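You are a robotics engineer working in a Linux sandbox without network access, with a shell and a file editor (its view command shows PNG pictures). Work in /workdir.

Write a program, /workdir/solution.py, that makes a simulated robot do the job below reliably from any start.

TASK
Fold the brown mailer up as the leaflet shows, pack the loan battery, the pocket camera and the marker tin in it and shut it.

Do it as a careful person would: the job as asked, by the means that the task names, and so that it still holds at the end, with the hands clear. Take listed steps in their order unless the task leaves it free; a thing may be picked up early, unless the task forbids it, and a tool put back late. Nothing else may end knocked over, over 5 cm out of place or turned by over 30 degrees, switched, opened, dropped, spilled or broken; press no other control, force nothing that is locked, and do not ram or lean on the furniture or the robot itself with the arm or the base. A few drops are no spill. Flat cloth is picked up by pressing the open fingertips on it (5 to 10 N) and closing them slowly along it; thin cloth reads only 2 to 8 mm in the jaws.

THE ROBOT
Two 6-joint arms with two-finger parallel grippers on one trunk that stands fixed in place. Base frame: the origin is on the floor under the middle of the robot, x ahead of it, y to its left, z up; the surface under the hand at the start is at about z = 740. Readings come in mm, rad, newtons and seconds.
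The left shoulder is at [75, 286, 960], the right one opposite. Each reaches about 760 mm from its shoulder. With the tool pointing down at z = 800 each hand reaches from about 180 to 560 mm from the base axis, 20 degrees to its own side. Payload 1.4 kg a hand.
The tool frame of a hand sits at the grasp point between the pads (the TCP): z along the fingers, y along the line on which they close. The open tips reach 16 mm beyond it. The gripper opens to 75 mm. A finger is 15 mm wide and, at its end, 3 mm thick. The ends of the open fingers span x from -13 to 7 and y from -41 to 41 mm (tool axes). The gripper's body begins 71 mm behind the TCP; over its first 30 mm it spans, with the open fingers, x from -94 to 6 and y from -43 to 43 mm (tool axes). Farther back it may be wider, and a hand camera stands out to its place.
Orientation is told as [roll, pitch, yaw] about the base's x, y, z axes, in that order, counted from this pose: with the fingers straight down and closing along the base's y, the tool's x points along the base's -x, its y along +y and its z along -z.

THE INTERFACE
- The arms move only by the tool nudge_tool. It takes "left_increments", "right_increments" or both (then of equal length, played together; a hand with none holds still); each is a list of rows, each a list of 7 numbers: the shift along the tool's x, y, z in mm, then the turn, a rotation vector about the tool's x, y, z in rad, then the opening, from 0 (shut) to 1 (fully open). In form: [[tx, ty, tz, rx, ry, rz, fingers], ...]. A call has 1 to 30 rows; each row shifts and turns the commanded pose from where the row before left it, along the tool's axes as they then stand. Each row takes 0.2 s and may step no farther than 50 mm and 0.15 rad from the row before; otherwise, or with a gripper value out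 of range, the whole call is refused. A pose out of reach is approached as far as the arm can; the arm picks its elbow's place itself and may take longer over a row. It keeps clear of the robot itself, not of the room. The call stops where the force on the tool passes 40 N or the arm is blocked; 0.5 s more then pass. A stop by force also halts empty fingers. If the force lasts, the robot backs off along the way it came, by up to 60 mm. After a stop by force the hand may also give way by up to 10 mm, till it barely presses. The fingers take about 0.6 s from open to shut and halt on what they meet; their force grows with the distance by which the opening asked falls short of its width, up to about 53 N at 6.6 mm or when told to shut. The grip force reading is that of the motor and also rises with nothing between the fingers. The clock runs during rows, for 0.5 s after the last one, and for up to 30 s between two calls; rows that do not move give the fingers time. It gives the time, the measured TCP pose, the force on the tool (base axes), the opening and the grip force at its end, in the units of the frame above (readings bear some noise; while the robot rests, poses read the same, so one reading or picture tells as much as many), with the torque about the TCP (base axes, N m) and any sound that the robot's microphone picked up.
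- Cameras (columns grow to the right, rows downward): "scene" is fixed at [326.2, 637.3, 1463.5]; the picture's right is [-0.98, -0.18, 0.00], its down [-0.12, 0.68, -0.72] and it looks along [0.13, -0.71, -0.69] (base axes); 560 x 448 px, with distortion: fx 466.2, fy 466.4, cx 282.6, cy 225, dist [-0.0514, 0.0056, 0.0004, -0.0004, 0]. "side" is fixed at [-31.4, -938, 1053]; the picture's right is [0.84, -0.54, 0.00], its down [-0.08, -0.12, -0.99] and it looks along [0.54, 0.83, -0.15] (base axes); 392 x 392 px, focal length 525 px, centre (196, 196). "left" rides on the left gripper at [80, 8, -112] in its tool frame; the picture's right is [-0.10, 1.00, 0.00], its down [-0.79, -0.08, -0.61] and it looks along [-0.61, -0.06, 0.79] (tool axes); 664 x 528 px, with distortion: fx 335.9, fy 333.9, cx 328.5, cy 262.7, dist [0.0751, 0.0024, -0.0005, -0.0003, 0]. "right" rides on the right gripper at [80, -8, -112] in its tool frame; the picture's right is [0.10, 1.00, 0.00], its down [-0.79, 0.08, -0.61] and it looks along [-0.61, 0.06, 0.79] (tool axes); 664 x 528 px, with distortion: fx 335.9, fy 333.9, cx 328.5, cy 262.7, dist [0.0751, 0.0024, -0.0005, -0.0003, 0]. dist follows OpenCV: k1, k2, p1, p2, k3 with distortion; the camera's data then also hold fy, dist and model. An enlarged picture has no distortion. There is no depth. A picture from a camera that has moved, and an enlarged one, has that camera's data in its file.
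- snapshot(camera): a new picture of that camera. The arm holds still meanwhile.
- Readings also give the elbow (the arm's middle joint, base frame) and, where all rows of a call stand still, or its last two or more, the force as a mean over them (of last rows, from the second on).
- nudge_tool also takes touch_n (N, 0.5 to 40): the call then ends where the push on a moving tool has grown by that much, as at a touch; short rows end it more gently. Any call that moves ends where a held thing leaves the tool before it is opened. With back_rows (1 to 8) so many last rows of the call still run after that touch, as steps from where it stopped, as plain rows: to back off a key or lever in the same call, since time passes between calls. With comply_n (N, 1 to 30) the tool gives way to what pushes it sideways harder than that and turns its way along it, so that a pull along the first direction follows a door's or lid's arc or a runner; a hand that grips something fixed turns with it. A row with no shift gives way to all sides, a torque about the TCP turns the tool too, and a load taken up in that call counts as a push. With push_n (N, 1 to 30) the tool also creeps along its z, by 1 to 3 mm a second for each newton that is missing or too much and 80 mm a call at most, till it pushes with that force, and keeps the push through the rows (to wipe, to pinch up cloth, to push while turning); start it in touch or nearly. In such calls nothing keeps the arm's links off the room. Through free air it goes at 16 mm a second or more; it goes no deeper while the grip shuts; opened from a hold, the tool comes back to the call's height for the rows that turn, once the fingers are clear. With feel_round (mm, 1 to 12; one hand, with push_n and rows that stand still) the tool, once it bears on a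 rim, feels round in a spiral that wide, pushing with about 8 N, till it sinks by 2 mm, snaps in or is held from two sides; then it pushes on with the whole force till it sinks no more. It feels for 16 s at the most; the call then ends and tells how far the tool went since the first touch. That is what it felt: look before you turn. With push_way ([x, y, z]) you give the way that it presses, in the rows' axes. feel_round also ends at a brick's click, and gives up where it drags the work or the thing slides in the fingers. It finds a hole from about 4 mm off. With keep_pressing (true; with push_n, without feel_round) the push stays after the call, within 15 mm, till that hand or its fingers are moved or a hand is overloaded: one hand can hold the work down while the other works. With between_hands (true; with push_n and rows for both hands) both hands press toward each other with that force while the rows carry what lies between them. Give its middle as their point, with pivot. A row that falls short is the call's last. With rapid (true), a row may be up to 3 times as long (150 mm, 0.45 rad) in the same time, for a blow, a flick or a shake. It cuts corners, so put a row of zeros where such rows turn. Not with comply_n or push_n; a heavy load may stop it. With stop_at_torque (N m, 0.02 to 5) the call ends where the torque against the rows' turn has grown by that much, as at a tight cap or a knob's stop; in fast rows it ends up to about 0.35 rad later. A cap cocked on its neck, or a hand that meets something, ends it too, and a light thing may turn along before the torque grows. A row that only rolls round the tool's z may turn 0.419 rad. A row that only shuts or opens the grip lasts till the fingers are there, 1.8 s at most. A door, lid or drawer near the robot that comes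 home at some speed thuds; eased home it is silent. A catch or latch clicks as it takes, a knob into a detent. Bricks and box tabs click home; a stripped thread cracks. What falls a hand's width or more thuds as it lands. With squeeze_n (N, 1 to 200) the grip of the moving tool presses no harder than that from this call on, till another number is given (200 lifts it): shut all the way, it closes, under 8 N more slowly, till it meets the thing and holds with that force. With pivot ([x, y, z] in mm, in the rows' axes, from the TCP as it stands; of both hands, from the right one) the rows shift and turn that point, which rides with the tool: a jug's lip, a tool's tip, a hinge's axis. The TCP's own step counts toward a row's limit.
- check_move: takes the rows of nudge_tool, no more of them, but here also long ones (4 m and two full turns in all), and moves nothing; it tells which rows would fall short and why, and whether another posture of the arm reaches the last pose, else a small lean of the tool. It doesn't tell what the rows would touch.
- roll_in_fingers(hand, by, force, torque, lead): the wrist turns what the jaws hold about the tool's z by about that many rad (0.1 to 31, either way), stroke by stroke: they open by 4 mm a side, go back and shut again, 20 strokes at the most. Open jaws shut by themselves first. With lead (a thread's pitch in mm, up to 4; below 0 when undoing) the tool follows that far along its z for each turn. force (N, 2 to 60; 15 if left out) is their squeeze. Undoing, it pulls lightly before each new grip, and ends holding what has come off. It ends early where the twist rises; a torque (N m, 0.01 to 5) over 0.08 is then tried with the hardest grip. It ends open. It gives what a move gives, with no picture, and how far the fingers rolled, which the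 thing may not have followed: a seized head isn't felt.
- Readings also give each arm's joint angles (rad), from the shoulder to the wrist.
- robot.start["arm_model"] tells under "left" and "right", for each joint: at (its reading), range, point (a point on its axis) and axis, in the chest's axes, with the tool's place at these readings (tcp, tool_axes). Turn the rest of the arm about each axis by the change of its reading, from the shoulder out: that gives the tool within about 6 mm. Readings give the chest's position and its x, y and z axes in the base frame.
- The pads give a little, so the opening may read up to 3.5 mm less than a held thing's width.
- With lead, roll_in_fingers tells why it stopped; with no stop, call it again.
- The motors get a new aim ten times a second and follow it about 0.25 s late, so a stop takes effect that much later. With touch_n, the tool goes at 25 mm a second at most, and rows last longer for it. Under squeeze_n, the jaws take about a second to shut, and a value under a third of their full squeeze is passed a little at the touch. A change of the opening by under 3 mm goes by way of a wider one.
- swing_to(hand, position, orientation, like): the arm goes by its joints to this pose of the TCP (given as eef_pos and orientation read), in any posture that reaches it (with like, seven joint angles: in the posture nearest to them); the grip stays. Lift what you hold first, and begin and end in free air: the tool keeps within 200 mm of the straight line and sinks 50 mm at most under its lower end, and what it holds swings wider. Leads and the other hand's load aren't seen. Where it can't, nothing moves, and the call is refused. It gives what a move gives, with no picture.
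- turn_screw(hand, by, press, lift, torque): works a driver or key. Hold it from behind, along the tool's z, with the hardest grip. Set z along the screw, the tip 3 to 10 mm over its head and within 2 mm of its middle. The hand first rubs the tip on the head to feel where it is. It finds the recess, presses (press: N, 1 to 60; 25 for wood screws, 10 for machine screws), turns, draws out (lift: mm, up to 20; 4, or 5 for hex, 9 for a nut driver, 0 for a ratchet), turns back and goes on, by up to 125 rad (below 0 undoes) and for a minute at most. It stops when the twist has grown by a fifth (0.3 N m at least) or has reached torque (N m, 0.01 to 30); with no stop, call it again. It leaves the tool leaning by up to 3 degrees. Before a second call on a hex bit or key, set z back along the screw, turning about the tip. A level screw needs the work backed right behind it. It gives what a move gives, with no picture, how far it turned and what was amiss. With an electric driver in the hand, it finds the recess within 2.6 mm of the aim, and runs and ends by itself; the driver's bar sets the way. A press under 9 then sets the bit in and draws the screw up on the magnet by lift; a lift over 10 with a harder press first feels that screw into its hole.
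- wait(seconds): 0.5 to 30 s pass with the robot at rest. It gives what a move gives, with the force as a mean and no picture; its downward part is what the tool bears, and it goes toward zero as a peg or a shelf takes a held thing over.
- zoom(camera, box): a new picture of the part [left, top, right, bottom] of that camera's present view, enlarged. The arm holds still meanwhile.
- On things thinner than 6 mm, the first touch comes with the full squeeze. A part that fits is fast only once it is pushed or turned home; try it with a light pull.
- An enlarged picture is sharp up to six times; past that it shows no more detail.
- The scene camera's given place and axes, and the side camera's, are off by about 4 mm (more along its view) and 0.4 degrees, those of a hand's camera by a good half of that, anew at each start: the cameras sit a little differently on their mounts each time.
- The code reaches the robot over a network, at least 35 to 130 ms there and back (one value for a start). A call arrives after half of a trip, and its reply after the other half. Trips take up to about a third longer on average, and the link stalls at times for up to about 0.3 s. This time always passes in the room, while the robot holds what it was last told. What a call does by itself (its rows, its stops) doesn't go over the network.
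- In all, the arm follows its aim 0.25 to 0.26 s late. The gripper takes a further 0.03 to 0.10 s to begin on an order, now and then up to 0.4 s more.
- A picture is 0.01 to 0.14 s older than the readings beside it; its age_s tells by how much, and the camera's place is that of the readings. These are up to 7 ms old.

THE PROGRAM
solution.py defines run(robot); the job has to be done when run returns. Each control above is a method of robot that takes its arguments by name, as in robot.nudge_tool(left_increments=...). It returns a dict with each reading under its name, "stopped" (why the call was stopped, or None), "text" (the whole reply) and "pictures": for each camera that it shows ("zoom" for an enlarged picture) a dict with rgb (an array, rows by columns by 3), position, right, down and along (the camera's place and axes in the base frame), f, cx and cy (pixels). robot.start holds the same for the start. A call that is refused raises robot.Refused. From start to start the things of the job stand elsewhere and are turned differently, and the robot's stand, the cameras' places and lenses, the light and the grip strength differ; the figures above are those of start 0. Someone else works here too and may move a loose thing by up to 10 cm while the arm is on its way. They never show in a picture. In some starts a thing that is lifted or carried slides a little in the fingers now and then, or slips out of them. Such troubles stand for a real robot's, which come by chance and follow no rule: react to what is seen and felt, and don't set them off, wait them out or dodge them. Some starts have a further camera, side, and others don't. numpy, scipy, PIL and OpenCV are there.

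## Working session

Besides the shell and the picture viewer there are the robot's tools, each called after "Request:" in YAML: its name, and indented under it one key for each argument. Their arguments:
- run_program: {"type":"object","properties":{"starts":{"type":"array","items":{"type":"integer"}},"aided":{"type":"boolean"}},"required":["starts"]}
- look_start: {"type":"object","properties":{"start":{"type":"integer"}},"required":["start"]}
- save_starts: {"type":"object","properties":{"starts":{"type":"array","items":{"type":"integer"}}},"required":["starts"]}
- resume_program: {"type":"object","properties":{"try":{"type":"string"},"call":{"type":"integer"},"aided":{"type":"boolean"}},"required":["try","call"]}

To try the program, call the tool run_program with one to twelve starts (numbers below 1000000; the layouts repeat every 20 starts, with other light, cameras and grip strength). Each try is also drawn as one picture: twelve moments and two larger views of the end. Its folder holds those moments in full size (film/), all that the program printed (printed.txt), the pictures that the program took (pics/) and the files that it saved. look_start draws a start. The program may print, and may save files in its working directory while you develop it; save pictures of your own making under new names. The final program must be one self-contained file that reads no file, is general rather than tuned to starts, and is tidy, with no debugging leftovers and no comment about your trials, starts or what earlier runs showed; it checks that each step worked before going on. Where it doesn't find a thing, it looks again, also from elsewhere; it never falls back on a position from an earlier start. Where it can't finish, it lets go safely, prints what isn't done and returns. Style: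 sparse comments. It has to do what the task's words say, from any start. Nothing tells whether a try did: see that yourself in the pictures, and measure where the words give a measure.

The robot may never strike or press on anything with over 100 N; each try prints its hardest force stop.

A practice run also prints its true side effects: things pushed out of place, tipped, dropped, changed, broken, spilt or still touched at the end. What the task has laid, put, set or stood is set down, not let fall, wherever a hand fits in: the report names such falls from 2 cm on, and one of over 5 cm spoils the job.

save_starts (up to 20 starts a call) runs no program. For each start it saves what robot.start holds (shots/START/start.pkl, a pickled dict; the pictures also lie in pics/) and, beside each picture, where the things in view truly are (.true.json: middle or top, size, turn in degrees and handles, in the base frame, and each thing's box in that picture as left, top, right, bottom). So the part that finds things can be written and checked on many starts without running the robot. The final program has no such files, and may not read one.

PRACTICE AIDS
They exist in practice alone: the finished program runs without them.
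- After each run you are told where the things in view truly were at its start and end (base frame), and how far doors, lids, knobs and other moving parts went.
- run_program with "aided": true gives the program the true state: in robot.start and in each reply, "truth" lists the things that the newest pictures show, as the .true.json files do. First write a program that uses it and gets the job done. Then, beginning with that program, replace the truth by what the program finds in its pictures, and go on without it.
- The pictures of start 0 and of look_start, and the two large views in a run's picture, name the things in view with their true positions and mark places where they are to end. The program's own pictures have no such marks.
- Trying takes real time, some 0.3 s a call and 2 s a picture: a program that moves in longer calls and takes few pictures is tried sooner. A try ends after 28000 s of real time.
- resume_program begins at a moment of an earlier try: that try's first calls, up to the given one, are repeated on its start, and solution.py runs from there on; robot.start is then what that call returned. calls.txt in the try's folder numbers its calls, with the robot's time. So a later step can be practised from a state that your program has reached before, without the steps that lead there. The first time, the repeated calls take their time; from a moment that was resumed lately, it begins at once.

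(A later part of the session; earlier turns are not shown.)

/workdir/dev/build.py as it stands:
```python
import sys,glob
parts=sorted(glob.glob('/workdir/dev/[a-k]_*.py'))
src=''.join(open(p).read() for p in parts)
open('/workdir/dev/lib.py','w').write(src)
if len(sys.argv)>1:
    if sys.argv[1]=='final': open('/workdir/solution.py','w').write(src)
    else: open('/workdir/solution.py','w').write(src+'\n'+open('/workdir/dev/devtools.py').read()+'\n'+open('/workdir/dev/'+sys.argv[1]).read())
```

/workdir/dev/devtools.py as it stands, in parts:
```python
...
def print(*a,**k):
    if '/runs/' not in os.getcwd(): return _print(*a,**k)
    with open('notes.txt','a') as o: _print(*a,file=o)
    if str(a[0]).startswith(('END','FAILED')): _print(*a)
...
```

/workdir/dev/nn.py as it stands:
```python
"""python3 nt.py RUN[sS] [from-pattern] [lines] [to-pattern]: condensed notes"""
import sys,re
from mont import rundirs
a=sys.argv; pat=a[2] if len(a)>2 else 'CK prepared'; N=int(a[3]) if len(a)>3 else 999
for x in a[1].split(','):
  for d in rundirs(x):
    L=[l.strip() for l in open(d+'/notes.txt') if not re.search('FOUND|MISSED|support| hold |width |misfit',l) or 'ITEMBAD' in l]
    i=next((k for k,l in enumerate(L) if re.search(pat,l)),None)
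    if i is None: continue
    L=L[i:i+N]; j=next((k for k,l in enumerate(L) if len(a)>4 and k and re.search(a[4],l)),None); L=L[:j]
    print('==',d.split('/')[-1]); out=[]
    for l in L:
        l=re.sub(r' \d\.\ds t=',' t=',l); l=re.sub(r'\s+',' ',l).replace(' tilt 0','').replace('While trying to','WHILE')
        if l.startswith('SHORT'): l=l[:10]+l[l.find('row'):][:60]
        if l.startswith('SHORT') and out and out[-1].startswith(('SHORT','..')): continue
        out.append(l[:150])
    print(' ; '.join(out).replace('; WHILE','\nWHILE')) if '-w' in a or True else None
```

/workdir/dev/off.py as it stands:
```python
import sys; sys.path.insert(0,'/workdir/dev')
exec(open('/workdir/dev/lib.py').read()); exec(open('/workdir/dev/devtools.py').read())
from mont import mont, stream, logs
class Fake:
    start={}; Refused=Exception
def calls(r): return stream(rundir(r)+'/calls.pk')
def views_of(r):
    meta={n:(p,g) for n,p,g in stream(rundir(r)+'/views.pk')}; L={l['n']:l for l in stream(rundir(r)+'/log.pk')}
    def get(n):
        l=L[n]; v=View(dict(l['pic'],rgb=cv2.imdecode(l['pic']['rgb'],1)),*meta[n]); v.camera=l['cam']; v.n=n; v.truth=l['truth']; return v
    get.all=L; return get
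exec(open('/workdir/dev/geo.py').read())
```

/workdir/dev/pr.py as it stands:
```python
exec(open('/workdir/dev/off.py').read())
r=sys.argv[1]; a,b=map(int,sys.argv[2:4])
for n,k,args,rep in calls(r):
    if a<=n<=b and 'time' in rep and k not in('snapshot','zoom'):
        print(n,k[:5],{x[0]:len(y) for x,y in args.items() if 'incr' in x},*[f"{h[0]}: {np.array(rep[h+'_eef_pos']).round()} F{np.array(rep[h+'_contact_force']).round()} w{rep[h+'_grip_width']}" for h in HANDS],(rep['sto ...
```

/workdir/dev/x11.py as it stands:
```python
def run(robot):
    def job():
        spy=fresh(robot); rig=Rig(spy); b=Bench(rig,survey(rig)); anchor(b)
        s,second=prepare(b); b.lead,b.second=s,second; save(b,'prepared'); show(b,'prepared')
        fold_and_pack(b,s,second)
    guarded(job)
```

```bash
cd /workdir/dev; cat f_track.py; for s in 1 3; do echo == $s; cut -c1-200 ../runs/060_start$s/notes.txt | grep -v FOUND | head -90; done
```

```text
# ---------------------------------------------------------------- following the mailer as it is folded

NAMES = list(PANELS)
CORNERS = np.array([np.vstack([p[3], np.repeat(p[3][-1:], 13 - len(p[3]), 0)]) for p in PANELS.values()])


def lineage(name):
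    return [] if name is None else lineage(PANELS[name][0]) + [name]


def panel_edges():
    """Points along all outlines: place, outward normal, panel, and whether the card is cut there."""
    parts = [edge_samples(panel[3], 6) for panel in PANELS.values()]
    points, normals = (np.vstack(x) for x in zip(*parts))
    cut = ~np.any([inside(panel[3], points + 0.7 * normals) for panel in PANELS.values()], 0)
    return points + [0, 0, CARD / 2], normals, np.repeat(np.arange(len(parts)), [len(p[0]) for p in parts]), cut


EDGE_POINTS, EDGE_NORMALS, EDGE_PANEL, EDGE_CUT = panel_edges()
CARRIES = np.array([[a in lineage(b) for b in NAMES] for a in NAMES])


def first_hits(frames, eye, points):
    """How far along the line from the eye to each point (at 1) the nearest panel lies."""
    start = np.einsum('pk,pkj->pj', eye - frames[:, :3, 3], frames[:, :3, :3]) - [0, 0, CARD / 2]
    rays = (points - eye) @ frames[:, :3, :3]
    t = -start[:, 2:] / (rays[..., 2] + 1e-9)
    x, y = start[:, :1] + t * rays[..., 0], start[:, 1:2] + t * rays[..., 1]
    low, high = CORNERS.min(1), CORNERS.max(1)
    p, n = np.nonzero((t > 0) & (x > low[:, :1]) & (x < high[:, :1]) & (y > low[:, 1:]) & (y < high[:, 1:]))
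    a, b, x, y = CORNERS[p, :-1], CORNERS[p, 1:], x[p, n, None], y[p, n, None]
    b = np.concatenate([b[:, :-1], a[:, :1]], 1)
    rise = b[..., 1] - a[..., 1]
    hit = (((a[..., 1] > y) != (b[..., 1] > y))
           & (x < a[..., 0] + (y - a[..., 1]) * (b[..., 0] - a[..., 0]) / np.where(rise == 0, 1e-9, rise))).sum(1) % 2 == 1
    nearest = np.full(len(points), np.inf)
    np.minimum.at(nearest, n[hit], t[p, n][hit])
    return nearest


def edge_layers(view):
    """Per pixel: red tint, strength of lines, card, mat."""
    if not hasattr(view, 'layers'):
        smooth = cv2.GaussianBlur(view.rgb, (0, 0), 1.0)
        light = np.log(cv2.GaussianBlur(view.rgb[..., 1], (0, 0), 0.7) + 12)
        lines = cv2.GaussianBlur(np.hypot(*np.gradient(light)), (0, 0), 1.2)
        view.layers = np.dstack([np.clip(tints(view.rgb)[0], -0.55, 0.25), lines, is_card(smooth), is_mat(smooth)]).astype(np.float32)
    return view.layers


def match_edges(view, frames, reach, chosen=slice(None)):
    """For the model's edges in view: point, panel, normal, how far out along it the edge shows, if found, if it could be."""
    eye, F = view.place[:3, 3], frames[EDGE_PANEL[chosen]]
    P = np.einsum('nij,nj->ni', F[:, :3, :3], EDGE_POINTS[chosen]) + F[:, :3, 3]
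    out = np.einsum('nij,nj->ni', F[:, :3, :3], EDGE_NORMALS[chosen])
    along, distance = np.cross(F[:, :3, 2], out), np.linalg.norm(P - eye, axis=1)
    m = np.cross(P - eye, along) / distance[:, None]
    size = np.linalg.norm(m, axis=1)
    m *= (np.where((m * out).sum(1) < 0, -1, 1) / (size + 1e-9))[:, None]
    own, beyond = (first_hits(frames, eye, np.vstack([P - 0.3 * m, P + 3 * m])).reshape(2, -1) - 1) * distance
    outline = np.isinf(beyond)
    use = (own > -3) & (size > 0.3) & (outline | (EDGE_CUT[chosen] & (beyond > 4))) & ((P - eye) @ view.place[:3, 2] > 0.55 * distance)
    P, m, along, outline, F = (x[use] for x in (P, m, along, outline, F))
    if not len(P):
        return P, EDGE_PANEL[:0], m, np.zeros(0), np.zeros(0, bool), np.zeros(0, bool)
    step = max(0.4, reach / 20)
    side, half = int(round(max(2.4 / step, 2))), int(round(max(0.8 / step, 1)))
    offsets = step * np.arange(-int(reach / step) - side, int(reach / step) + side + 1)
    uv = view.project(P + (outline * CARD / 2 * abs((m * F[:, :3, 2]).sum(1)))[:, None] * m)
    across, tangent = view.project(P + m) - view.project(P), view.project(P + along) - view.project(P)
    line = np.float32(uv[:, None] + across[:, None] * offsets[:, None])
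    red, lines, card, mat = sum(cv2.remap(edge_layers(view), line + np.float32(k * tangent[:, None]), None, cv2.INTER_LINEAR)
                                for k in (-2, 0, 2)).transpose(2, 0, 1) / 3
    drop = (np.roll(red, half, 1) - np.roll(red, -half, 1))[:, side:-side] / 0.15
    ridge = (lines[:, side:-side] - (lines[:, :-2 * side] + lines[:, 2 * side:]) / 2) / 0.012
    score = np.where(outline[:, None], drop, ridge)
    valid = (card[:, :-2 * side] > 0.6) & (np.where(outline[:, None], mat, card)[:, 2 * side:] > 0.6) & (score > 1)
    valid[:, 1:-1] &= (score[:, 1:-1] >= score[:, :-2]) & (score[:, 1:-1] >= score[:, 2:])
    at, height = peaks(score, valid * np.exp(-0.7 * (offsets[side:-side] / reach) ** 2) * np.minimum(1, 4 / np.maximum(score, 1)))
    clear = (card + mat)[:, [0, -1]].min(1) > 0.6
    return P, EDGE_PANEL[chosen][use], m, offsets[side] + step * at, height > 0, clear & (outline | (card[:, -1] > 0.6))


def stacked(place, angles):
    return place @ np.array(list(panel_frames(angles).values()))


def support(views, place, angles, chosen=slice(None), reach=2.4):
    """The numbers of model edge points that the pictures confirm and that they refute."""
    matches = [match_edges(view, stacked(place, angles), reach, chosen) for view in views]
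    return sum(m[4].sum() for m in matches), sum((m[5] & ~m[4]).sum() for m in matches)


def refine(views, place, angles, spreads, reaches, chosen=slice(None), slip=15.0):
    """Fits the place and the creases named in spreads to the edges; returns them with the standard errors."""
    free = [NAMES.index(name) for name in spreads]
    x0 = np.r_[place[:2, 3], np.degrees(yaw_of(place)), [angles.get(name, 0) for name in spreads]]
    x, prior = x0.copy(), np.diag(np.r_[slip, slip, slip / 2, list(spreads.values())] ** -2.0)
    for reach in reaches:
        frames = stacked(place, angles)
        P, panel, m, miss, found, _ = (np.concatenate(a) for a in zip(*[match_edges(view, frames, reach, chosen) for view in views]))
        P, panel, m, miss = P[found], panel[found], m[found], miss[found]
        turns = [(place[:3, 3], UP, True)] + [(apply(frames[i], PANELS[NAMES[i]][1]), frames[i, :3, :3] @ PANELS[NAMES[i]][2],
                                               CARRIES[i, panel]) for i in free]
        J = np.column_stack([m[:, :2]] + [(np.cross(axis, P - at) * m).sum(1) * moved * np.pi / 180 for at, axis, moved in turns])
        step = np.zeros(len(x))
        for scale in np.array([0.8, 0.4, 0.25, 0.2]) * reach:
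            weight = 0.25 / (1 + ((miss - J @ step) / max(scale, 0.6)) ** 2) / max(scale, 0.6) ** 2
            normal = J.T @ (J * weight[:, None]) + prior
            step = np.linalg.solve(normal, J.T @ (weight * miss) + prior @ (x0 - x))
        x += step
        place, angles = planar(x[0], x[1], np.radians(x[2])), {**angles, **dict(zip(spreads, x[3:]))}
    return place, angles, dict(zip(('x', 'y', 'yaw', *spreads), np.sqrt(np.diag(np.linalg.inv(normal)))))


def search(views, place, angles):
    """The place near a poor guess at which the most of the mailer falls on card."""
    points = np.vstack([apply(F, EDGE_POINTS[EDGE_PANEL == i][::4] - 4 * EDGE_NORMALS[EDGE_PANEL == i][::4])
                        for i, F in enumerate(panel_frames(angles).values())])
    shifts = np.stack(np.meshgrid(*[np.arange(-120, 121, 8.0)] * 2, [0]), -1).reshape(-1, 3)
    maps = [edge_layers(view)[..., 2] - 2 * edge_layers(view)[..., 3] for view in views]
    best = (-np.inf, place)
    for yaw in np.radians(np.arange(-60, 61, 5)):
        turned = about(apply(place, points.mean(0)), yaw * UP) @ place
        P = apply(turned, points) + shifts[:, None]
        scores = sum(cv2.remap(m, np.float32(view.project(P)), None, cv2.INTER_NEAREST).mean(1) for m, view in zip(maps, views))
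        scores = scores - np.linalg.norm(shifts, axis=1) / 2000 - abs(yaw) / 20
        best = max(best, (scores.max(), shifted(turned, shifts[scores.argmax()])), key=lambda x: x[0])
    return best[1]


def merit(views, place, angles, chosen=slice(None), reach=2.4):
    return np.dot(support(views, place, angles, chosen, reach), (1, -0.7))


def scan(views, place, angles, name, low, high):
    """The angle of a crease that fits the pictures best, and by how much it beats the present one."""
    chosen = CARRIES[NAMES.index(name), EDGE_PANEL] if 'outer' not in name or high > 40 else EDGE_PANEL == NAMES.index(name)
    tries = np.r_[angles[name], np.arange(low, high + 1, 5.0)]
    scores = [merit(views, place, {**angles, name: a}, chosen, 4) - abs(a - angles[name]) / 30 for a in tries]
    return tries[np.argmax(scores)], max(scores) - scores[0]


def follow(views, place, angles, ranges, locked, wary=False):
    """The mailer's place and crease angles. Creases named in ranges are searched there; the rest stay near their values."""
    sure = ~CARRIES[[NAMES.index(name) for name in ranges if wary]].any(0)[EDGE_PANEL]
    place, angles, _ = refine(views, place, angles, {}, (30, 20, 12, 8, 5), sure)
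    loose = {name: 3.0 for name in NAMES[1:] if abs(angles[name]) > 1 and name not in locked}
    for name, limits in ranges.items():
        angles, loose[name] = {**angles, name: scan(views, place, angles, name, *limits)[0]}, 8.0
    place, angles, _ = refine(views, place, angles, loose, (8, 5, 3, 2.4))
    doubted = {}
    for name in [name for name in NAMES[1:] if name not in locked and 'inner' not in name]:
        confirmed, refuted = support(views, place, angles, CARRIES[NAMES.index(name), EDGE_PANEL], 3)
        if refuted > 3 + 0.4 * confirmed:
            angle, gain = scan(views, place, angles, name, -20, 150)
            if gain > 7 + abs(angle - angles[name]) / 8:
                angles, doubted[name] = {**angles, name: angle}, 8.0
    return refine(views, place, angles, {**loose, **doubted}, (8, 5, 3, 2.4) if doubted else (2.4,))


def track(views, place, angles, ranges, locked):
    """Follows the mailer from where it was. If the pictures do not bear that out, it may have moved far or tipped onto its lid."""
    def guesses():
        yield place, angles, False
        yield place, angles, True
        for guess in [angles, {**angles, **{name: np.mean(limits) for name, limits in ranges.items()}}][:1 + bool(ranges)]:
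            if 10 < guess['back'] < 55:
                yield place, {**guess, 'base': guess['back']}, False
            yield search(views, place, guess), guess, True
    fits = []
    for start, guess, wary in guesses():
        fit = follow(views, start, guess, ranges, locked, wary)
        confirmed, refuted = support(views, *fit[:2])
        note('support', confirmed, refuted)
        fits.append((confirmed - 0.7 * refuted - 6 * len(fits), fit))
        if confirmed > 30 + 1.8 * refuted:
            break
    place, angles, errors = max(fits, key=lambda fit: fit[0])[1]
    return place, {name: angles[name] for name in NAMES[1:]}, errors
== 1
   34 misfit 12 [0.3 0.3 0.3 0.4 0.4 0.5 0.6 0.7 0.8 1.1 1.1 1.1]
   35 scene [-2.1 -1.2  2.9  0.2 -0.3  0.8]
   35 off [-0.4 -1.8  0.   0.   0.  -0.2]
   38 MISSED tin left [101.3 381.7]
   48 table 288.0 -297.5 325.0 -1 [405.    3.4]
   52 drag (array([-178. ,    0. ,    1.6]), array([178. ,   0. ,   1.6])) 1.0 1.0 [[-11.6   7.7  -1.1]
 [  5.7  10.    0.9]]
   59 support 236 110
  59 SEE  | moved -7,2,1 | err -0.2,-1.1,0.7  0.3s t=87 
   64 hover camera 0.52 [-2.2  0.8 -1.9]
   67 width camera 35.7
   68 width camera 35.7
   69 put camera [-1.   0.5 -1.2]
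   79 hover battery 0.91 [-3.8 -1.  -0.4]
   82 width battery 39.5
   83 LEFT stopped in row 9 (left hand): the held t
   84 settle left True 2.0
   85 settle left True 2.0
   87 width battery 0.0
While trying to move the battery: it is not in the fingers
   90 settle right True 1.8
   91 settle right True 1.7
   105 misfit 17 [0.4 0.5 0.5 0.5 0.5 0.6 0.6 0.6 0.7 0.8 0.8 0.9 0.9 1.  1.  1.  1.2]
   106 off [-0.5 -5.4  0.   0.   0.   0.6]
   111 support 243 96
  111 SEE  | moved 0,0,0 | err 1.3,-0.2,-0.1  0.5s t=177 
CK prepared 111 t 177.3
   112 prepared:   | -1,0,0 tilt 0
   112 STEP start the front and back creases
   112 STEP lift a side flap
   115 hold -1 [ 0.8  0.5 -4.4]
   123 support 182 8
  123 SEE  | moved -1,0,0 | err 0.7,0.6,0.2  0.1s t=202 
   128 pinched 1.3:  t+=34 i+=10 | 0,-2,-0 tilt 0
   132 lifted:  o+=5 t+=30 i+=7 | 1,-21,-1 tilt 28
   136 propped:  B=2 fe+=2 o+=1 t+=19 i+=1 w-=3 | -1,-7,2 tilt 12
   139 hold 1 [ 2.7 -0.6 -0.8]
   142 front over:  F=74 B=7 lid=5 w-=7 | -2,-40,-0 tilt 74
   145 settle right False 6.2
   146 settle right False 6.2
   147 settle right False 6.2
   151 hold 1 [ 1.2  3.9 -1.3]
   153 back over:  F=33 B=79 lid=7 w-=18 | -5,-1,-1 tilt 0
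   157 settle right False 6.6
   158 settle right False 6.7
   159 settle right False 6.7
   163 support 185 44
  163 SEE B=40 lid=1 | moved -4,-3,-1 | err -0.3,-1.6,-0.5  0.4s t=279 
   163 STEP raise the back wall
   166 hold 1 [ 1.4 -2.6 -0.6]
   169 back over:  lid=17 be+=-8 be-=-8 | -1,2,0 tilt 0
   175 support 135 30
  175 SEE B=89 lid=5 be+=-4 | moved -1,1,1 | err 0.6,-0.3,-1.0 B:+3 lid:-5 be+:+4 t+:+9 w-:-3 0.3s t=327 TRACKBAD
   175 STEP raise the front wall
   176 hold 1 [ 3.2 -5.9 -1.8]
   181 front over:  F=144 fe+=-7 fe-=-6 | -1,1,1 tilt 0
   186 support 224 33
  186 SEE F=87 fe+=-1 fe-=-1 | moved -1,2,-0 | err 0.9,0.5,-0.1 B:+4 be+:+4 t+:+7 w-:-4 0.2s t=371 
   186 STEP straighten the wing
   189 hold 1 [ 1.5 -3.2 -0.1]
   194 pinched 0.0:  B=66 lid=3 t+=2 i+=-3 be-=-4 w-=12 | -38,-5,5 tilt 0
While trying to straighten the wing: the fingers missed the card
   201 support 349 46
  201 SEE t+=10 | moved -39,-5,5 | err -0.4,0.5,-0.2 t+:+17 1.0s t=397 TRACKBAD
   201 STEP straighten the wing
   201 realign -50 -3 5
   209 pinched 0.1:   | -14,-2,1 tilt 0
While trying to straighten the wing: the fingers missed the card
   216 support 314 48
  216 SEE  | moved -14,-2,1 | err -0.6,0.3,-0.8 o+:-7 0.5s t=421 TRACKBAD
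   216 STEP fold the left front ear
   216 realign -64 -6 6
   224 pinched 0.0:   | -12,-1,1 tilt 0
While trying to fold the left front ear: the fingers missed the card
   231 support 334 46
  231 SEE  | moved -12,-1,1 | err -0.5,-0.2,-0.8 o+:-7 0.6s t=445 TRACKBAD
   231 STEP fold the left front ear
   231 realign -77 -9 6
   239 pinched 0.4:   | -11,-1,1 tilt 0
While trying to fold the left front ear: the fingers missed the card
   246 support 343 36
  246 SEE  | moved -11,-1,1 | err 0.5,1.2,-0.7  0.5s t=469 
   246 STEP fold the left front ear
   246 realign -87 -9 6
   254 pinched 0.0:   | -16,-5,2 tilt 0
While trying to fold the left front ear: the fingers missed the card
   261 support 307 40
  261 SEE  | moved -16,-5,2 | err -0.2,0.9,-0.5 t+:+14 0.4s t=493 TRACKBAD
FAILED could not fold the left front ear ensure<fold_front_and_ears<fold_and_pack<job<guarded
END t 493.1 calls 261 cpu 14
== 3
   34 misfit 12 [0.4 0.4 0.4 0.5 0.5 0.6 0.6 0.7 0.7 0.7 0.8 0.8]
   35 scene [ 4.6 -0.   3.6 -0.  -0.2 -0.7]
   35 off [-4.  -1.6  0.   0.   0.   0.7]
   44 MISSED tin right [238.1 259.8]
   48 table 190.5 -390.0 232.5 1 [340.5 -15. ]
   53 hover battery 0.92 [ 3.3 -0.3  0.3]
   56 width battery 39.8
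   57 width battery 39.8
   58 put battery [-0.6  1.  -1.4]
   67 drag (array([-178. ,    0. ,    1.6]), array([115. ,  75. ,   1.6])) 1.0 1.0 [[-13.4   7.6   0.2]
 [ 10.5  11.    1.3]]
   74 support 297 89
  74 SEE  | moved -10,11,1 | err -0.6,-1.3,-0.0  0.2s t=113 
   78 drag (array([-178. ,    0. ,    1.6]), array([178. ,   0. ,   1.6])) 1.0 1.0 [[-6.5 -4.2 -0.7]
 [-6.8 -3.3  2.5]]
   85 support 263 107
  85 SEE  | moved 3,-1,-0 | err 0.2,-2.4,0.4  0.2s t=133 
   90 hover tin 1.0 [ 1.3 -1.   0. ]
   93 width tin 44.6
   94 width tin 44.6
   95 put tin [-0.5 -2.6 -1. ]
   108 misfit 15 [0.4 0.4 0.4 0.5 0.5 0.5 0.6 0.6 0.6 0.6 0.7 0.7 0.8 0.8 0.9]
   109 scene [ 1.3 -0.5  1.  -0.  -0.2 -0.9]
   109 off [-6.5 -5.2  0.   0.   0.   1. ]
   114 support 333 56
  114 SEE  | moved 0,-0,0 | err -0.3,0.0,-0.7  0.1s t=184 
CK prepared 114 t 184.2
   115 prepared:   | 0,-0,1 tilt 0
   115 STEP start the front and back creases
   115 STEP lift a side flap
   118 hold 1 [-1.2  2.9  0. ]
   126 support 198 14
  126 SEE  | moved 0,-0,1 | err -0.6,-0.2,-0.6  0.1s t=208 
   126 STEP lift a side flap
   134 support 192 18
  134 SEE  | moved 1,0,1 | err -0.6,-0.2,-0.6  0.1s t=224 
   139 pinched 1.1:  o-=5 t-=31 i-=8 | 1,0,1 tilt 0
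   143 lifted:  t-=29 | -2,-18,3 tilt 29
   147 propped:  w+=2 fe-=3 o-=1 t-=23 i-=6 | 1,-3,-1 tilt 11
   SHORT 150 left hand out of reach, approached as far as the arm can: row 4 (row 4: the arm would meet the robot's body; short by 19.0 mm and 0.052 rad)
   150 hold -1 [ 0.1 -3.4 -0.8]
   153 front over:  F=75 B=6 lid=4 w+=6 | -0,-38,1 tilt 75
   156 settle left True 18.6
   157 settle left True 17.8
   162 hold -1 [ 0.9 -5.4 -1.9]
   164 back over:  F=33 B=77 lid=7 w+=18 fe-=1 | -2,-2,2 tilt 0
   170 support 148 33
  170 SEE B=37 lid=1 w+=16 | moved -1,-2,2 | err -2.3,1.5,-0.8  0.3s t=297 
   170 STEP raise the back wall
   SHORT 173 left hand out of reach, approached as far as the arm can: row 4 (row 4: the arm would meet the robot's body; short by 18.0 mm and 0.07 rad)
   173 hold -1 [ 0.3 -2.5 -0.9]
   176 back over:  lid=22 be+=-9 be-=-10 | 3,-2,-0 tilt 0
   182 support 138 45
  182 SEE B=90 lid=9 be-=-7 | moved 2,-3,-0 | err -1.1,0.9,-1.3 B:+6 lid:-9 be-:+7 0.3s t=346 TRACKBAD
   185 settle left True 1.3
   186 settle left True 1.3
   192 hover camera 1.0 [-1.7  0.7  0. ]
   195 width camera 35.6
   196 width camera 35.6
   197 put camera [-1.  -1.8 -1.3]
   203 STEP raise the front wall
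   203 realign 1 -71 -1
   211 pinched 1.1:  t-=30 i-=12 | 15,-0,1 tilt 0
   219 support 218 74
  219 SEE t-=23 i-=6 | moved 16,2,1 | err 0.1,1.0,-0.7 lid:-9 0.6s t=412 TRACKBAD
   222 hold -1 [ 1.8 -8.5 -5.4]
   227 front over:  F=86 | -0,2,2 tilt 0
   232 support 165 52
  232 SEE F=56 | moved -0,5,3 | err -0.6,-0.6,-0.2 B:+5 lid:-9 t-:-3 0.4s t=461 TRACKBAD
   232 STEP raise the front wall
   237 front over:  F=143 fe+=-4 fe-=-6 | 1,2,0 tilt 0
   242 support 278 58
  242 SEE F=86 fe-=-1 | moved -0,3,1 | err -0.5,-1.4,-0.5 B:+5 lid:-9 t-:-4 0.2s t=502 TRACKBAD
   242 STEP straighten the wing
   245 hold -1 [ 1.8 -6.4 -2.8]
   250 pinched 0.2:  B=68 lid=7 be+=-7 w+=12 t-=0 i-=-0 | 39,-3,-3 tilt 0
While trying to straighten the wing: the fingers missed the card
   257 support 434 102
  257 SEE fe+=-1 t-=8 i-=3 | moved 39,-3,-3 | err -0.9,-1.0,-0.7 o-:-6 t-:+13 0.8s t=528 TRACKBAD
   257 STEP straighten the wing
   257 realign 53 7 0
   265 pinched 0.2:   | 12,2,1 tilt 0
While trying to straighten the wing: the fingers missed the card
   272 support 434 93
  272 SEE  | moved 12,2,1 | err -0.8,-0.7,-0.6 o-:-6 t-:+14 0.7s t=553 TRACKBAD
   272 STEP fold the right front ear
   272 realign 64 8 0
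   280 pinched 0.2:   | 16,2,1 tilt 0
While trying to fold the right front ear: the fingers missed the card
   287 support 425 103
```

```bash
cd /workdir/dev; python3 pr.py 60s1 186 196 | cut -c1-260; python3 mont.py 60s1:186,194,199,209 2 700; cat d_rig.py
```

```text
187 nudge {'r': 17} l: [336. 127. 942.] F[ 1. -1.  0.] w74.9 r: [408. -89. 770.] F[-0. -1.  1.] w69.6 
188 nudge {'r': 2} l: [336. 127. 942.] F[ 1. -1. -0.] w74.9 r: [408. -88. 756.] F[-1.  0.  2.] w69.6 
189 nudge {'r': 4} l: [336. 127. 942.] F[ 1. -1.  0.] w74.9 r: [404. -90. 753.] F[-2. -0. 17.] w69.5 
190 nudge {'l': 8} l: [438. 174. 862.] F[ 1.  0. -1.] w53.3 r: [404. -90. 753.] F[-1. -1. 16.] w69.5 
191 nudge {'l': 1} l: [434. 174. 850.] F[0. 0. 0.] w53.3 r: [404. -90. 753.] F[-1. -2. 16.] w69.5 
192 nudge {'l': 4} l: [445. 129. 852.] F[-1.  1.  0.] w52.9 r: [405. -90. 753.] F[-1. -0. 16.] w69.6 
193 nudge {'l': 6} l: [446. 129. 852.] F[ 0. -0.  0.] w0.0 r: [405. -90. 753.] F[-1. -1. 17.] w69.6 
195 nudge {'r': 11} l: [446. 129. 852.] F[-0. -1.  0.] w0.0 r: [378. -90. 817.] F[ 0.  0. -0.] w74.9 
196 nudge {'l': 8} l: [435. 178. 890.] F[ 1.  1. -2.] w0.0 r: [378. -90. 817.] F[ 0. -0.  0.] w74.9 
4


# ---------------------------------------------------------------- the two arms

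class Unfinished(Exception):
    """The job cannot be finished."""


class Mishap(Exception):
    """A step went wrong; it may be tried again."""


# An arm's errors: joint offsets, tool, base, link lengths, sag under its weight, play in the first joint.
ERROR_SPREAD = np.r_[[0.02, 0.02, 0.02, 0.05, 0.05, 0.05], [1.5] * 3, [0.004] * 3, [5, 5, 3, 0.008, 0.008, 1e-4], [1.5] * 2,
                     [0.001, 0.002, 0.004, 0.004], 0.001]
ERROR_USUAL = np.r_[np.zeros(6), -1, np.zeros(13), [0.0005, 0.002, 0.004, 0.001], -0.0015]
SLACK = np.radians([0.15, 0.32, 0.3, 0.24, 0.22, 0.21])
TIP = vec(0, 0, 15.6)
FREE = np.zeros(3)


class Arm:
    """One arm's command and its calibration. Poses are true poses in the base frame unless named otherwise."""
    contact = TIP
    lost = False
    trims = 0

    def __init__(self, hand, start):
        self.hand = hand
        self.command = reading_of(start, hand)
        self.mount = inv(self.command) @ View(start['pictures'][hand]).given
        self.error = ERROR_USUAL.copy()
        self.lead = np.zeros(6)
        self.trim = np.zeros(6)
        self.aim = self.q = joints_of(start, hand)
        self.grip = 1.0
        self.push = np.zeros(3)

    def true(self, q, error=None, way=0.0):
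        e = self.error if error is None else error
        sag = np.r_[e[24] * way, e[20:24] * (weight_torques(q) - [0, 9, 4, 0, 0, 0])[1:5], 0]
        return chain(self.hand, q + e[:6] + sag, e[12:18], e[18:20])[-1] @ nudged(e[6:12])

    def solve(self, T):
        """Joint readings for a pose, and their margin to the limits."""
        q = inverse(self.hand, T)[0] - self.error[:6]
        for _ in range(3):
            q, margin = inverse(self.hand, T @ inv(self.true(q)) @ forward(self.hand, q))
        return q, margin

    @property
    def way(self):
        return self.lead[0] / SLACK[0]

    @property
    def pose(self):
        return self.true(self.q, way=self.way)

    @property
    def target(self):
        return self.true(self.aim)

    def row(self, T, grip, push):
        """The nudge row to a pose. Each joint's aim leads by its friction, and by what the push at the tips needs."""
        q = self.solve(T)[0]
        self.lead = np.clip(self.lead + 2 * (q - self.aim), -SLACK, SLACK)
        give = push @ jacobian(self.hand, q, self.contact) / 1000 / STIFFNESS
        command = forward(self.hand, np.clip(q + self.lead + self.trim + give, JOINT_LOW, JOINT_HIGH))
        step = inv(self.command) @ command
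        shift, turn = step[:3, 3], rotvec(step[:3, :3])
        share = min(1.0, 49 / (np.linalg.norm(shift) + 1e-9), 0.148 / (np.linalg.norm(turn) + 1e-9))
        self.command = self.command @ pose(rot(share * turn), share * shift)
        self.aim, self.grip, self.push = q, grip, push
        return [float(x) for x in (*(share * shift), *(share * turn), np.clip(grip, 0, 1))]


class Rig:
    def __init__(self, robot):
        self.robot = robot
        self.reply = robot.start
        self.arms = {hand: Arm(hand, robot.start) for hand in HANDS}
        self.gains = {}
        self.sightings, self.places = [], []
        self.clicks, self.dropped = 0, None
        self.scene = View(robot.start['pictures']['scene']).given
        self.scene_error = np.eye(4)

    def __getitem__(self, hand):
        return self.arms[hand]

    def read(self, reply):
        self.reply = reply
        self.clicks += 'click' in str(reply.get('heard'))
        for hand, arm in self.arms.items():
            arm.q = (joints_of(reply, hand) + inverse(hand, reading_of(reply, hand))[0]) / 2

    def play(self, paths, **options):
        """Runs lists of (pose, opening, push), one a row."""
        count = max(len(path) for path in paths.values())
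        for first in range(0, count, 30):
            rows = {hand + '_increments': [self[hand].row(*path[min(i, len(path) - 1)])
                                           for i in range(first, min(count, first + 30))]
                    for hand, path in paths.items()}
            self.read(self.robot.nudge_tool(**rows, **options))
            for hand, arm in self.arms.items():
                arm.lost |= hand + ' hand out of reach' in self.reply['text']
            if self.reply['stopped']:
                return self.carry_on(paths, first)

    def carry_on(self, paths, first):
        """A stop makes both arms' commands their measured poses. Where only a grip was lost, the rest is played all the same."""
        why = self.reply['stopped']
        for hand, arm in self.arms.items():
            arm.command, arm.lost = reading_of(self.reply, hand), True
        if 'left the tool' not in why:
            for arm in self.arms.values():
                arm.aim, arm.lead, arm.push = arm.q, np.zeros(6), FREE
            raise Mishap(why)
        note('LEFT', why[:40])
        self.dropped = self['left' if 'left hand' in why else 'right'].pose
        done = first + int(re.search(r'\d+', why).group())
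        rest = {hand: paths.get(hand, [(arm.target, arm.grip, arm.push)]) for hand, arm in self.arms.items()}
        self.play({hand: path[done:] or path[-1:] for hand, path in rest.items()})

    def wait(self, seconds):
        self.read(self.robot.wait(seconds=seconds))

    def settle(self, hand):
        """In free air: brings the arm to where it was sent, and trims its command by what the readings show."""
        arm = self[hand]
        for attempt in range(6):
            goal = arm.target
            distance = gap(goal, arm.pose)[0]
            loaded = arm.grip == 0 and self.width(hand) > 10
            if not arm.lost and distance < (12 if loaded else 6):
                if not loaded:
                    arm.trim = arm.trim + (arm.aim - arm.q) * max(0.15, 1 / (arm.trims + 2))
                    arm.trims += 1
                return
            note('settle', hand, arm.lost, round(distance, 1))
            if attempt % 3 == 2 or arm.lost and attempt:
                arm.command = forward(hand, arm.q + arm.lead + arm.trim)
                arm.aim, arm.lost, arm.trims = arm.q, False, 0
                self.move(hand, goal)
            self.wait(0.8)
        if gap(arm.target, arm.pose)[0] > 15:
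            raise Mishap('the arm does not get there')

    def line(self, hand, *stops, step=25, turn=0.11):
        """Straight legs through the stops. A stop is a pose, an opening, a push, or a tuple of those."""
        arm = self[hand]
        now, path = [arm.grip, arm.push, arm.target], []
        for stop in stops:
            new = list(now)
            for part in stop if isinstance(stop, tuple) else (stop,):
                new[np.ndim(part)] = part
            distance, angle = gap(now[2], new[2])
            n = int(np.ceil(max(distance / step, angle / turn, abs(new[0] - now[0]) * 3, np.linalg.norm(new[1] - now[1]) / 4, 0.5)))
            path += [(blend(now[2], new[2], t), now[0] + (new[0] - now[0]) * t, now[1] + (new[1] - now[1]) * t)
                     for t in np.arange(1, n + 1) / n]
            now = new
        return path

    def sweep(self, hand, goal, grip=None, start=None):
        """A path that is straight in the joint angles."""
        arm = self[hand]
        a, b = arm.aim if start is None else arm.solve(start)[0], arm.solve(goal)[0]
        fine = [arm.true(q) for q in np.linspace(a, b, 9)]
        steps = np.array([gap(A, B) for A, B in zip(fine, fine[1:])])
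        n = int(np.ceil(8 * (steps / [38, 0.125]).max() + 0.01))
        return [(arm.true(q), arm.grip if grip is None else grip, FREE) for q in np.linspace(a, b, n + 1)[1:]]

    def move(self, hand, *stops, **pace):
        self.play({hand: self.line(hand, *stops, **pace)})

    def force(self, hand):
        return np.array(self.reply[hand + '_contact_force'], float)

    def width(self, hand):
        return self.reply[hand + '_grip_width']

    def grasp(self, hand, squeeze):
        """Shuts the fingers where they are; returns the width of what they hold."""
        self.play({hand: [(self[hand].target, 0.0, FREE)] * 6}, squeeze_n=squeeze)
        return self.width(hand)

    def look(self, camera, spot=None, radius=None):
        """A picture of a camera; of the scene camera also one that is enlarged round a spot."""
        if spot is None:
            picture = self.robot.snapshot(camera=camera)['pictures'][camera]
        else:
            whole = View(self.robot.start['pictures'][camera], self.scene_error @ self.scene)
            size = vec(*whole.rgb.shape[1::-1]) - 1
            half = size * min(0.5, radius * whole.focal[0] / np.linalg.norm(spot - whole.place[:3, 3]) / size[1])
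            middle = np.clip(whole.project(spot), half, size - half)
            picture = self.robot.zoom(camera=camera, box=np.r_[middle - half, middle + half].tolist())['pictures']['zoom']
        if camera not in self.gains:
            self.gains[camera] = colour_gains(View(picture))
        view = View(picture, None, self.gains[camera])
        view.place = self[camera].pose @ self[camera].mount if camera in HANDS else self.scene_error @ view.given
        return view

    def calibrate(self, blank):
        """Fits the arms' errors and the blank's places to all sightings; returns its newest place."""
        n, places = len(ERROR_SPREAD), self.places + [blank]
        noise = np.diag(np.r_[np.full(3, 0.4), np.full(3, 0.0015)] ** 2)

        def place(index, y):
            return places[index] @ planar(*(y * [8, 8, 0.016]), 0)

        def miss(sighting, y):
            hand, q, way, index, seen, _ = sighting
            camera = self[hand].true(q, ERROR_USUAL + y[:n] * ERROR_SPREAD, way) @ self[hand].mount
            return difference(inv(camera) @ place(index, y[n:]) @ inv(seen))
        x = np.r_[np.concatenate([(self[hand].error - ERROR_USUAL) / ERROR_SPREAD for hand in HANDS]), np.zeros(3 * len(places))]
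        for turn in range(5):
            normal, slope, sizes = np.eye(len(x)), x.copy(), []
            for sighting in self.sightings:
                own = np.r_[HANDS.index(sighting[0]) * n + np.arange(n), 2 * n + 3 * sighting[3] + np.arange(3)]
                r = miss(sighting, x[own])
                J = np.column_stack([miss(sighting, x[own] + d) - r for d in 0.01 * np.eye(n + 3)]) / 0.01
                weight = np.linalg.inv(sighting[5] + noise)
                sizes.append(np.sqrt(r @ weight @ r / 6))
                weight /= 1 + (sizes[-1] / 3) ** 2 if turn > 1 else 1
                normal[np.ix_(own, own)] += J.T @ weight @ J
                slope[own] += J.T @ weight @ r
            x -= np.linalg.solve(normal, slope)
        for hand, y in zip(HANDS, x[:2 * n].reshape(2, n)):
            self[hand].error = ERROR_USUAL + y * ERROR_SPREAD
        note('misfit', len(sizes), np.sort(sizes))
        self.places = [place(i, y) for i, y in enumerate(x[2 * n:].reshape(-1, 3))]
        return self.places[-1]


def tool_axes(z, x):
    z = unit(z)
    x = unit(np.asarray(x, float) - z * np.dot(x, z))
    return np.column_stack([x, np.cross(z, x), z])


def leaning(heading, lean, twist=0.0):
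    """Tool axes, in degrees: the fingers lean toward a heading; untwisted, the camera trails that heading."""
    return rot([0, 0, np.radians(heading)]) @ rot([0, -np.radians(lean), 0]) @ rot([0, 0, np.radians(twist)]) @ DOWN_AXES


def parked(hand):
    return pose(leaning(0, 0), [290, 330 * SIDE[hand], 960])
```

View /workdir/pics/m.png

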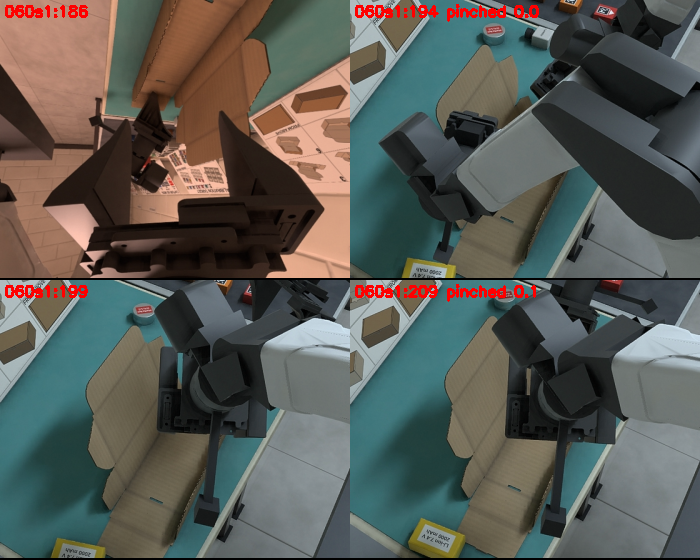

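```bash
cd /workdir/dev; ls ../old/v59 old/v59 2>/dev/null | head -30; D=$(ls -d ../old/v59 old/v59 2>/dev/null | head -1); diff $D/g_bench.py g_bench.py; diff $D/i_fold.py i_fold.py; for s in 4 8 9 10; do echo == $s; python3 nn.py 60s$s "STEP straighten|STEP fold the .* front ear" 7 | cut -c1-170; done
```

```text
old/v59:
a_kin.py
b_model.py
c_vision.py
d_rig.py
e_setup.py
f_track.py
g_bench.py
h_items.py
i_fold.py
j_shut.py
k_job.py
65c65
<         up, down = (shifted(X, max(0, TABLE + clear - X[2, 3]) * UP) for X in (now, over))
---
>         up, down = raised(now, clear), raised(over, clear)
80c80
<     def hold(self, s, spot, attitude, clear=110, grip=0.0):
---
>     def hold(self, s, spot, attitude, clear=110, grip=0.0, force=15):
84d83
<             self.go(s, -15 * UP)
85a85,86
>         if self.rig[HAND[s]].push[2] != -force:
>             self.go(s, -force * UP)
131a133
>         ranges = {name: ranges[name] for name in ranges if name not in self.locked}
148a151,154
> 
> 
> def raised(T, height):
>     return shifted(T, max(0, TABLE + height - T[2, 3]) * UP)
7c7
< EAR_KEYS = {'front': ((-18, 70, 42, -30), (60, 70, 52, -80), (110, 75, 57, -90), (148, 80, 60, -90)),
---
> EAR_KEYS = {'front': ((-18, 25, 33, -80), (20, 28, 35, -80), (60, 55, 45, -80), (110, 75, 57, -90), (148, 80, 60, -90)),
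18,19c18,19
< def hold_flap(bench, s):
<     bench.hold(s, (135, 0), (55, 42, -45), 45)
---
> def hold_flap(bench, s, force=15):
>     bench.hold(s, (135, 0), (55, 42, -45), 45, 0.0, force)
61a62,69
> def beside_lid(bench, s):
>     bench.bring(s, bench.tip(s, (155, 152, 32), LID_ATTITUDE), 0.0, 25, 60)
> 
> 
> def slip_under_lid(bench, s):
>     bench.go(s, *[bench.tip(s, (u, v, 32), LID_ATTITUDE) for u, v in ((125, 168), (90, 175), (62, 175))], step=12)
> 
> 
66,69c74,78
<     def tilted(angle, lift=0.0):
<         return shifted(about(apply(bench.place, [0, -103, 0]), bench.place[:3, 0] * np.radians(angle)) @ pinch, lift * UP)
<     bench.bring(-s, bench.tip(-s, (155, 150, 32), LID_ATTITUDE), 0.0, 25, 60)
<     bench.go(s, tilted(27, 14), step=8, turn=0.05)
---
>     def tilted(angle, back=0.0, lift=0.0):
>         turned = about(apply(bench.place, [0, -103, 0]), bench.place[:3, 0] * np.radians(angle)) @ pinch
>         return shifted(turned, bench.push(s, 0, -back, lift))
>     beside_lid(bench, -s)
>     bench.go(s, tilted(29, 10, 10), step=8, turn=0.05)
71,73c80,82
<     bench.go(-s, bench.tip(-s, (60, 155, 32), LID_ATTITUDE), step=12)
<     bench.go(s, tilted(14), step=6, turn=0.04)
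<     bench.go(s, 0.7, tilted(14) @ pose(p=[0, 0, -60]), step=12)
---
>     slip_under_lid(bench, -s)
>     bench.go(s, tilted(14, 10), tilted(8), step=6, turn=0.04)
>     bench.go(s, 0.7, tilted(8) @ pose(p=[0, 0, -60]), step=12)
108c117
<     if s not in bench.holds and bench.angles['back'] < 50:
---
>     if s not in bench.holds and bench.angles['back'] < 30:
112,113c121,122
<         bench.bring(s, bench.tip(s, (160, 165, 32), LID_ATTITUDE), 0.0, 20, 60)
<         bench.go(s, bench.tip(s, (60, 165, 32), LID_ATTITUDE))
---
>         beside_lid(bench, s)
>         slip_under_lid(bench, s)
126c135
< def raise_front(bench, s, u=-55):
---
> def raise_front(bench, s, u=-72):
128c137
<     hold_flap(bench, -s)
---
>     hold_flap(bench, -s, 21)
166c175
<     spot = (127, 66 if wall == 'back' else -66)
---
>     spot = (129, 65 if wall == 'back' else -65)
173c182
<     swing(bench, s, panel, spot, (keys[3], keys[2], (80, *keys[2][1:])))
---
>     swing(bench, s, panel, spot, (keys[-1], keys[-2], (80, *keys[-2][1:])))
228c237
<             bench.push(s, *(-force * normal - [0.4, 0, 0])))
---
>             bench.push(s, *(-force * normal - [0.6, 0, 0])))
236,237c245,246
<     bench.go(s, rolling(bench, s, 90, 62, 8, 16), step=7)
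<     bench.go(s, *[rolling(bench, s, 90, *k, 1.8) for k in ((75, 8, 16), (90, 8, 15), (105, 7, 14), (120, 6, 12), (133, 5, 9),
---
>     bench.go(s, rolling(bench, s, 90, 62, 8, 18), step=7)
>     bench.go(s, *[rolling(bench, s, 90, *k, 1.8) for k in ((75, 8, 19), (90, 7, 19), (105, 6, 17), (120, 5, 13), (133, 4, 9),
250,251c259,267
<     home = rig.clicks > clicks
<     bench.angles.update({'outer' + MARK[s]: 90 if home else 75, 'top' + MARK[s]: 90, 'inner' + MARK[s]: 90 if home else 20})
---
>     bench.angles.update({'outer' + MARK[s]: 80, 'top' + MARK[s]: 80, 'inner' + MARK[s]: 80})
>     if rig.clicks > clicks:
>         locked(bench, s)
> 
> 
> def locked(bench, s):
>     names = [name + MARK[s] for name in ('outer', 'top', 'inner', 'front ear', 'back ear')]
>     bench.angles.update(dict.fromkeys(names, 90.0))
>     bench.locked += names
332,336c348,353
<         bench.ensure(f'lock the {HAND[side]} side wall', lambda a: rolled(a, side) > 165 and a['outer' + MARK[side]] > 82,
<                      lambda: act(bench, side), side_ranges(side, 95, 180), 4)
<         names = [name + MARK[side] for name in ('outer', 'top', 'inner', 'front ear', 'back ear')]
<         bench.angles.update(dict.fromkeys(names, 90.0))
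<         bench.locked += names
---
>         outer = 'outer' + MARK[side]
>         bench.ensure(f'lock the {HAND[side]} side wall', lambda a: outer in bench.locked, lambda: act(bench, side),
>                      side_ranges(side, 95, 180), 5, False)
>         if bench.angles[outer] < 82 or rolled(bench.angles, side) < 165:
>             raise Unfinished(f'could not lock the {HAND[side]} side wall')
>         locked(bench, side)
== 4
== 060_start4
261 STEP straighten the wing ; 269 pinched 0.0: B=70 lid=5 t+=0 i+=-0 be-=-1 w-=12 | -39,-3,4 
WHILE straighten the wing: the fingers missed the card ; 276 SEE t+=9 | moved -40,-2,4 | err -1.1,-2.2,0.1 lid:-5 o+:-5 t+:+10 w+:-7 t=539 TRACKBAD ; 276 STEP straighten 
== 8
== 060_start8
187 STEP straighten the wing ; 195 pinched 0.1: B=66 lid=5 t+=-0 i+=0 be-=-1 w-=12 | -39,-3,5 
WHILE straighten the wing: the fingers missed the card ; 202 SEE t+=8 i+=3 | moved -37,-4,5 | err -1.6,-0.1,-0.8 lid:-5 o+:-6 t+:+13 t=426 TRACKBAD ; 202 STEP straighten 
== 9
== 060_start9
304 STEP straighten the wing ; 312 pinched 0.0: B=66 lid=6 t+=0 i+=-0 w-=12 | -36,-2,4 
WHILE straighten the wing: the fingers missed the card ; 319 SEE t+=9 i+=2 | moved -35,-2,4 | err -1.1,-1.0,0.5 lid:-6 o+:-5 t+:+12 w-:-3 t=673 TRACKBAD ; 319 STEP straig
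== 10
== 060_start10
210 STEP fold the left front ear ; 218 front ear- over: F=99 B=84 t+=2 i+=-0 fe-=22 o-=-2 | -23,39,-15 ; 224 SEE F=87 fe-=11 | moved -23,40,-15 | err 10.0,-0.1,-0.6 B:+5 
WHILE fold the left front ear: the fingers missed the card
```

```bash
cd /workdir/dev; cat pr.py; cat > t12.py <<'E'
import pickle,sys,numpy as np
from lib import *
np.set_printoptions(precision=2,suppress=True,linewidth=200)
def calls(run):
    import glob
    r=run.split('s'); f=open(glob.glob(f'../runs/{int(r[0]):03d}_start{r[1]}')[0]+'/calls.pk','rb'); out={}
    while 1:
        try: c=pickle.load(f); out[c[0]]=c
        except EOFError: return out
C=calls(sys.argv[1]); n=int(sys.argv[2]); hand=sys.argv[3]
for k in (n-1,n): print(C[k][3][hand+'_joint angles'],C[k][3][hand+'_eef_pos'],C[k][3]['time'])
for r in C[n][2][hand+'_increments']: print(np.array(r))
E
python3 build.py; python3 t12.py 60s1 187 right; python3 nn.py 59s2 "STEP straighten" 6 | cut -c1-400
```

```text
exec(open('/workdir/dev/off.py').read())
r=sys.argv[1]; a,b=map(int,sys.argv[2:4])
for n,k,args,rep in calls(r):
    if a<=n<=b and 'time' in rep and k not in('snapshot','zoom'):
        print(n,k[:5],{x[0]:len(y) for x,y in args.items() if 'incr' in x},*[f"{h[0]}: {np.array(rep[h+'_eef_pos']).round()} F{np.array(rep[h+'_contact_force']).round()} w{rep[h+'_grip_width']}" for h in HANDS],(rep['stopped'] or '')[:60])
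== 059_start2
248 STEP straighten the wing ; 256 pinched 1.1: lid=6 be-=-1 | -1,2,1 ; 261 SEE lid=4 w-=-1 | moved -1,2,1 | err 1.5,-0.3,-0.5 t=499 ; 261 STEP fold the left front ear ; 266 front ear- over: F=108 fe-=18 o-=-4 | 8,18,-8 tilt 1 ; 272 SEE F=85 fe-=8 | moved 8,18,-8 | err 0.8,-0.4,-0.8 t=526Traceback (most recent call last):
  File "/workdir/dev/t12.py", line 11, in <module>
    for k in (n-1,n): print(C[k][3][hand+'_joint angles'],C[k][3][hand+'_eef_pos'],C[k][3]['time'])
                            ~~~~~~~^^^^^^^^^^^^^^^^^^^^^^
KeyError: 'right_joint angles'
```

```bash
cd /workdir/dev; cat off.py | head -40; grep -n "def joints_of" -A4 a_kin.py; sed -i "s/C\[k\]\[3\]\[hand+'_joint angles'\]/joints_of(C[k][3],hand)/" t12.py; python3 t12.py 60s1 187 right; python3 pr.py 59s2 246 252 | cut -c1-200; python3 pr.py 60s1 175 186 | cut -c1-200
```

```text
import sys; sys.path.insert(0,'/workdir/dev')
exec(open('/workdir/dev/lib.py').read()); exec(open('/workdir/dev/devtools.py').read())
from mont import mont, stream, logs
class Fake:
    start={}; Refused=Exception
def calls(r): return stream(rundir(r)+'/calls.pk')
def views_of(r):
    meta={n:(p,g) for n,p,g in stream(rundir(r)+'/views.pk')}; L={l['n']:l for l in stream(rundir(r)+'/log.pk')}
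    def get(n):
        l=L[n]; v=View(dict(l['pic'],rgb=cv2.imdecode(l['pic']['rgb'],1)),*meta[n]); v.camera=l['cam']; v.n=n; v.truth=l['truth']; return v
    get.all=L; return get
exec(open('/workdir/dev/geo.py').read())
148:def joints_of(reply, hand):
149-    return np.delete(np.array(reply[hand + '_joint angles'], float), 2)
150-
151-
152-def reading_of(reply, hand):
246 nudge {'l': 11} l: [346. 124. 945.] F[ 0. -1. -0.] w74.8 r: [ 406. -138.  751.] F[-1. -1. 16.] w0.0 
249 nudge {'r': 16} l: [346. 124. 945.] F[ 1. -0. -1.] w74.8 r: [414. -94. 767.] F[-1. -1.  1.] w69.2 
250 nudge {'r': 2} l: [346. 124. 945.] F[-0. -0.  0.] w74.8 r: [414. -95. 753.] F[-0. -0.  2.] w69.2 
251 nudge {'r': 4} l: [346. 124. 945.] F[-0. -0.  0.] w74.8 r: [412. -97. 751.] F[-2. -1. 16.] w69.2 
252 nudge {'l': 8} l: [466. 167. 856.] F[-1. -1.  1.] w52.9 r: [411. -96. 751.] F[-1. -1. 17.] w69.2 
176 nudge {'r': 2} l: [336. 127. 942.] F[ 1.  0. -1.] w74.4 r: [ 396. -134.  752.] F[-1. -1. 22.] w0.0 
177 nudge {'l': 12} l: [284. -57. 797.] F[1. 0. 1.] w14.3 r: [ 396. -133.  752.] F[-2.  0. 23.] w0.0 
178 nudge {'l': 2} l: [287. -58. 777.] F[-0.  0.  1.] w0.0 r: [ 396. -133.  752.] F[-1. -0. 22.] w0.0 
179 nudge {'l': 11} l: [325. -58. 788.] F[-2. -0. -0.] w0.0 r: [ 396. -133.  751.] F[-2. -1. 23.] w0.0 
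180 nudge {'l': 13} l: [366. -57. 777.] F[-6.  3.  8.] w0.0 r: [ 396. -133.  751.] F[-2. -0. 22.] w0.0 
182 wait {} l: [367. -57. 776.] F[-4.  3.  6.] w0.0 r: [ 396. -133.  751.] F[-2. -1. 23.] w0.0 
183 nudge {'l': 12} l: [327. -55. 796.] F[ 1. -3. -1.] w0.0 r: [ 396. -132.  751.] F[-2. -1. 22.] w0.0 
184 nudge {'l': 11} l: [336. 127. 943.] F[ 2. -1. -0.] w74.9 r: [ 396. -132.  751.] F[-1. -1. 22.] w0.0 Traceback (most recent call last):
  File "/workdir/dev/t12.py", line 11, in <module>
    for k in (n-1,n): print(joints_of(C[k][3],hand),C[k][3][hand+'_eef_pos'],C[k][3]['time'])
                            ~~~~~~~~~^^^^^^^^^^^^^^
  File "/workdir/dev/lib.py", line 149, in joints_of
    return np.delete(np.array(reply[hand + '_joint angles'], float), 2)
                              ~~~~~^^^^^^^^^^^^^^^^^^^^^^^^
KeyError: 'right_joint angles'
```

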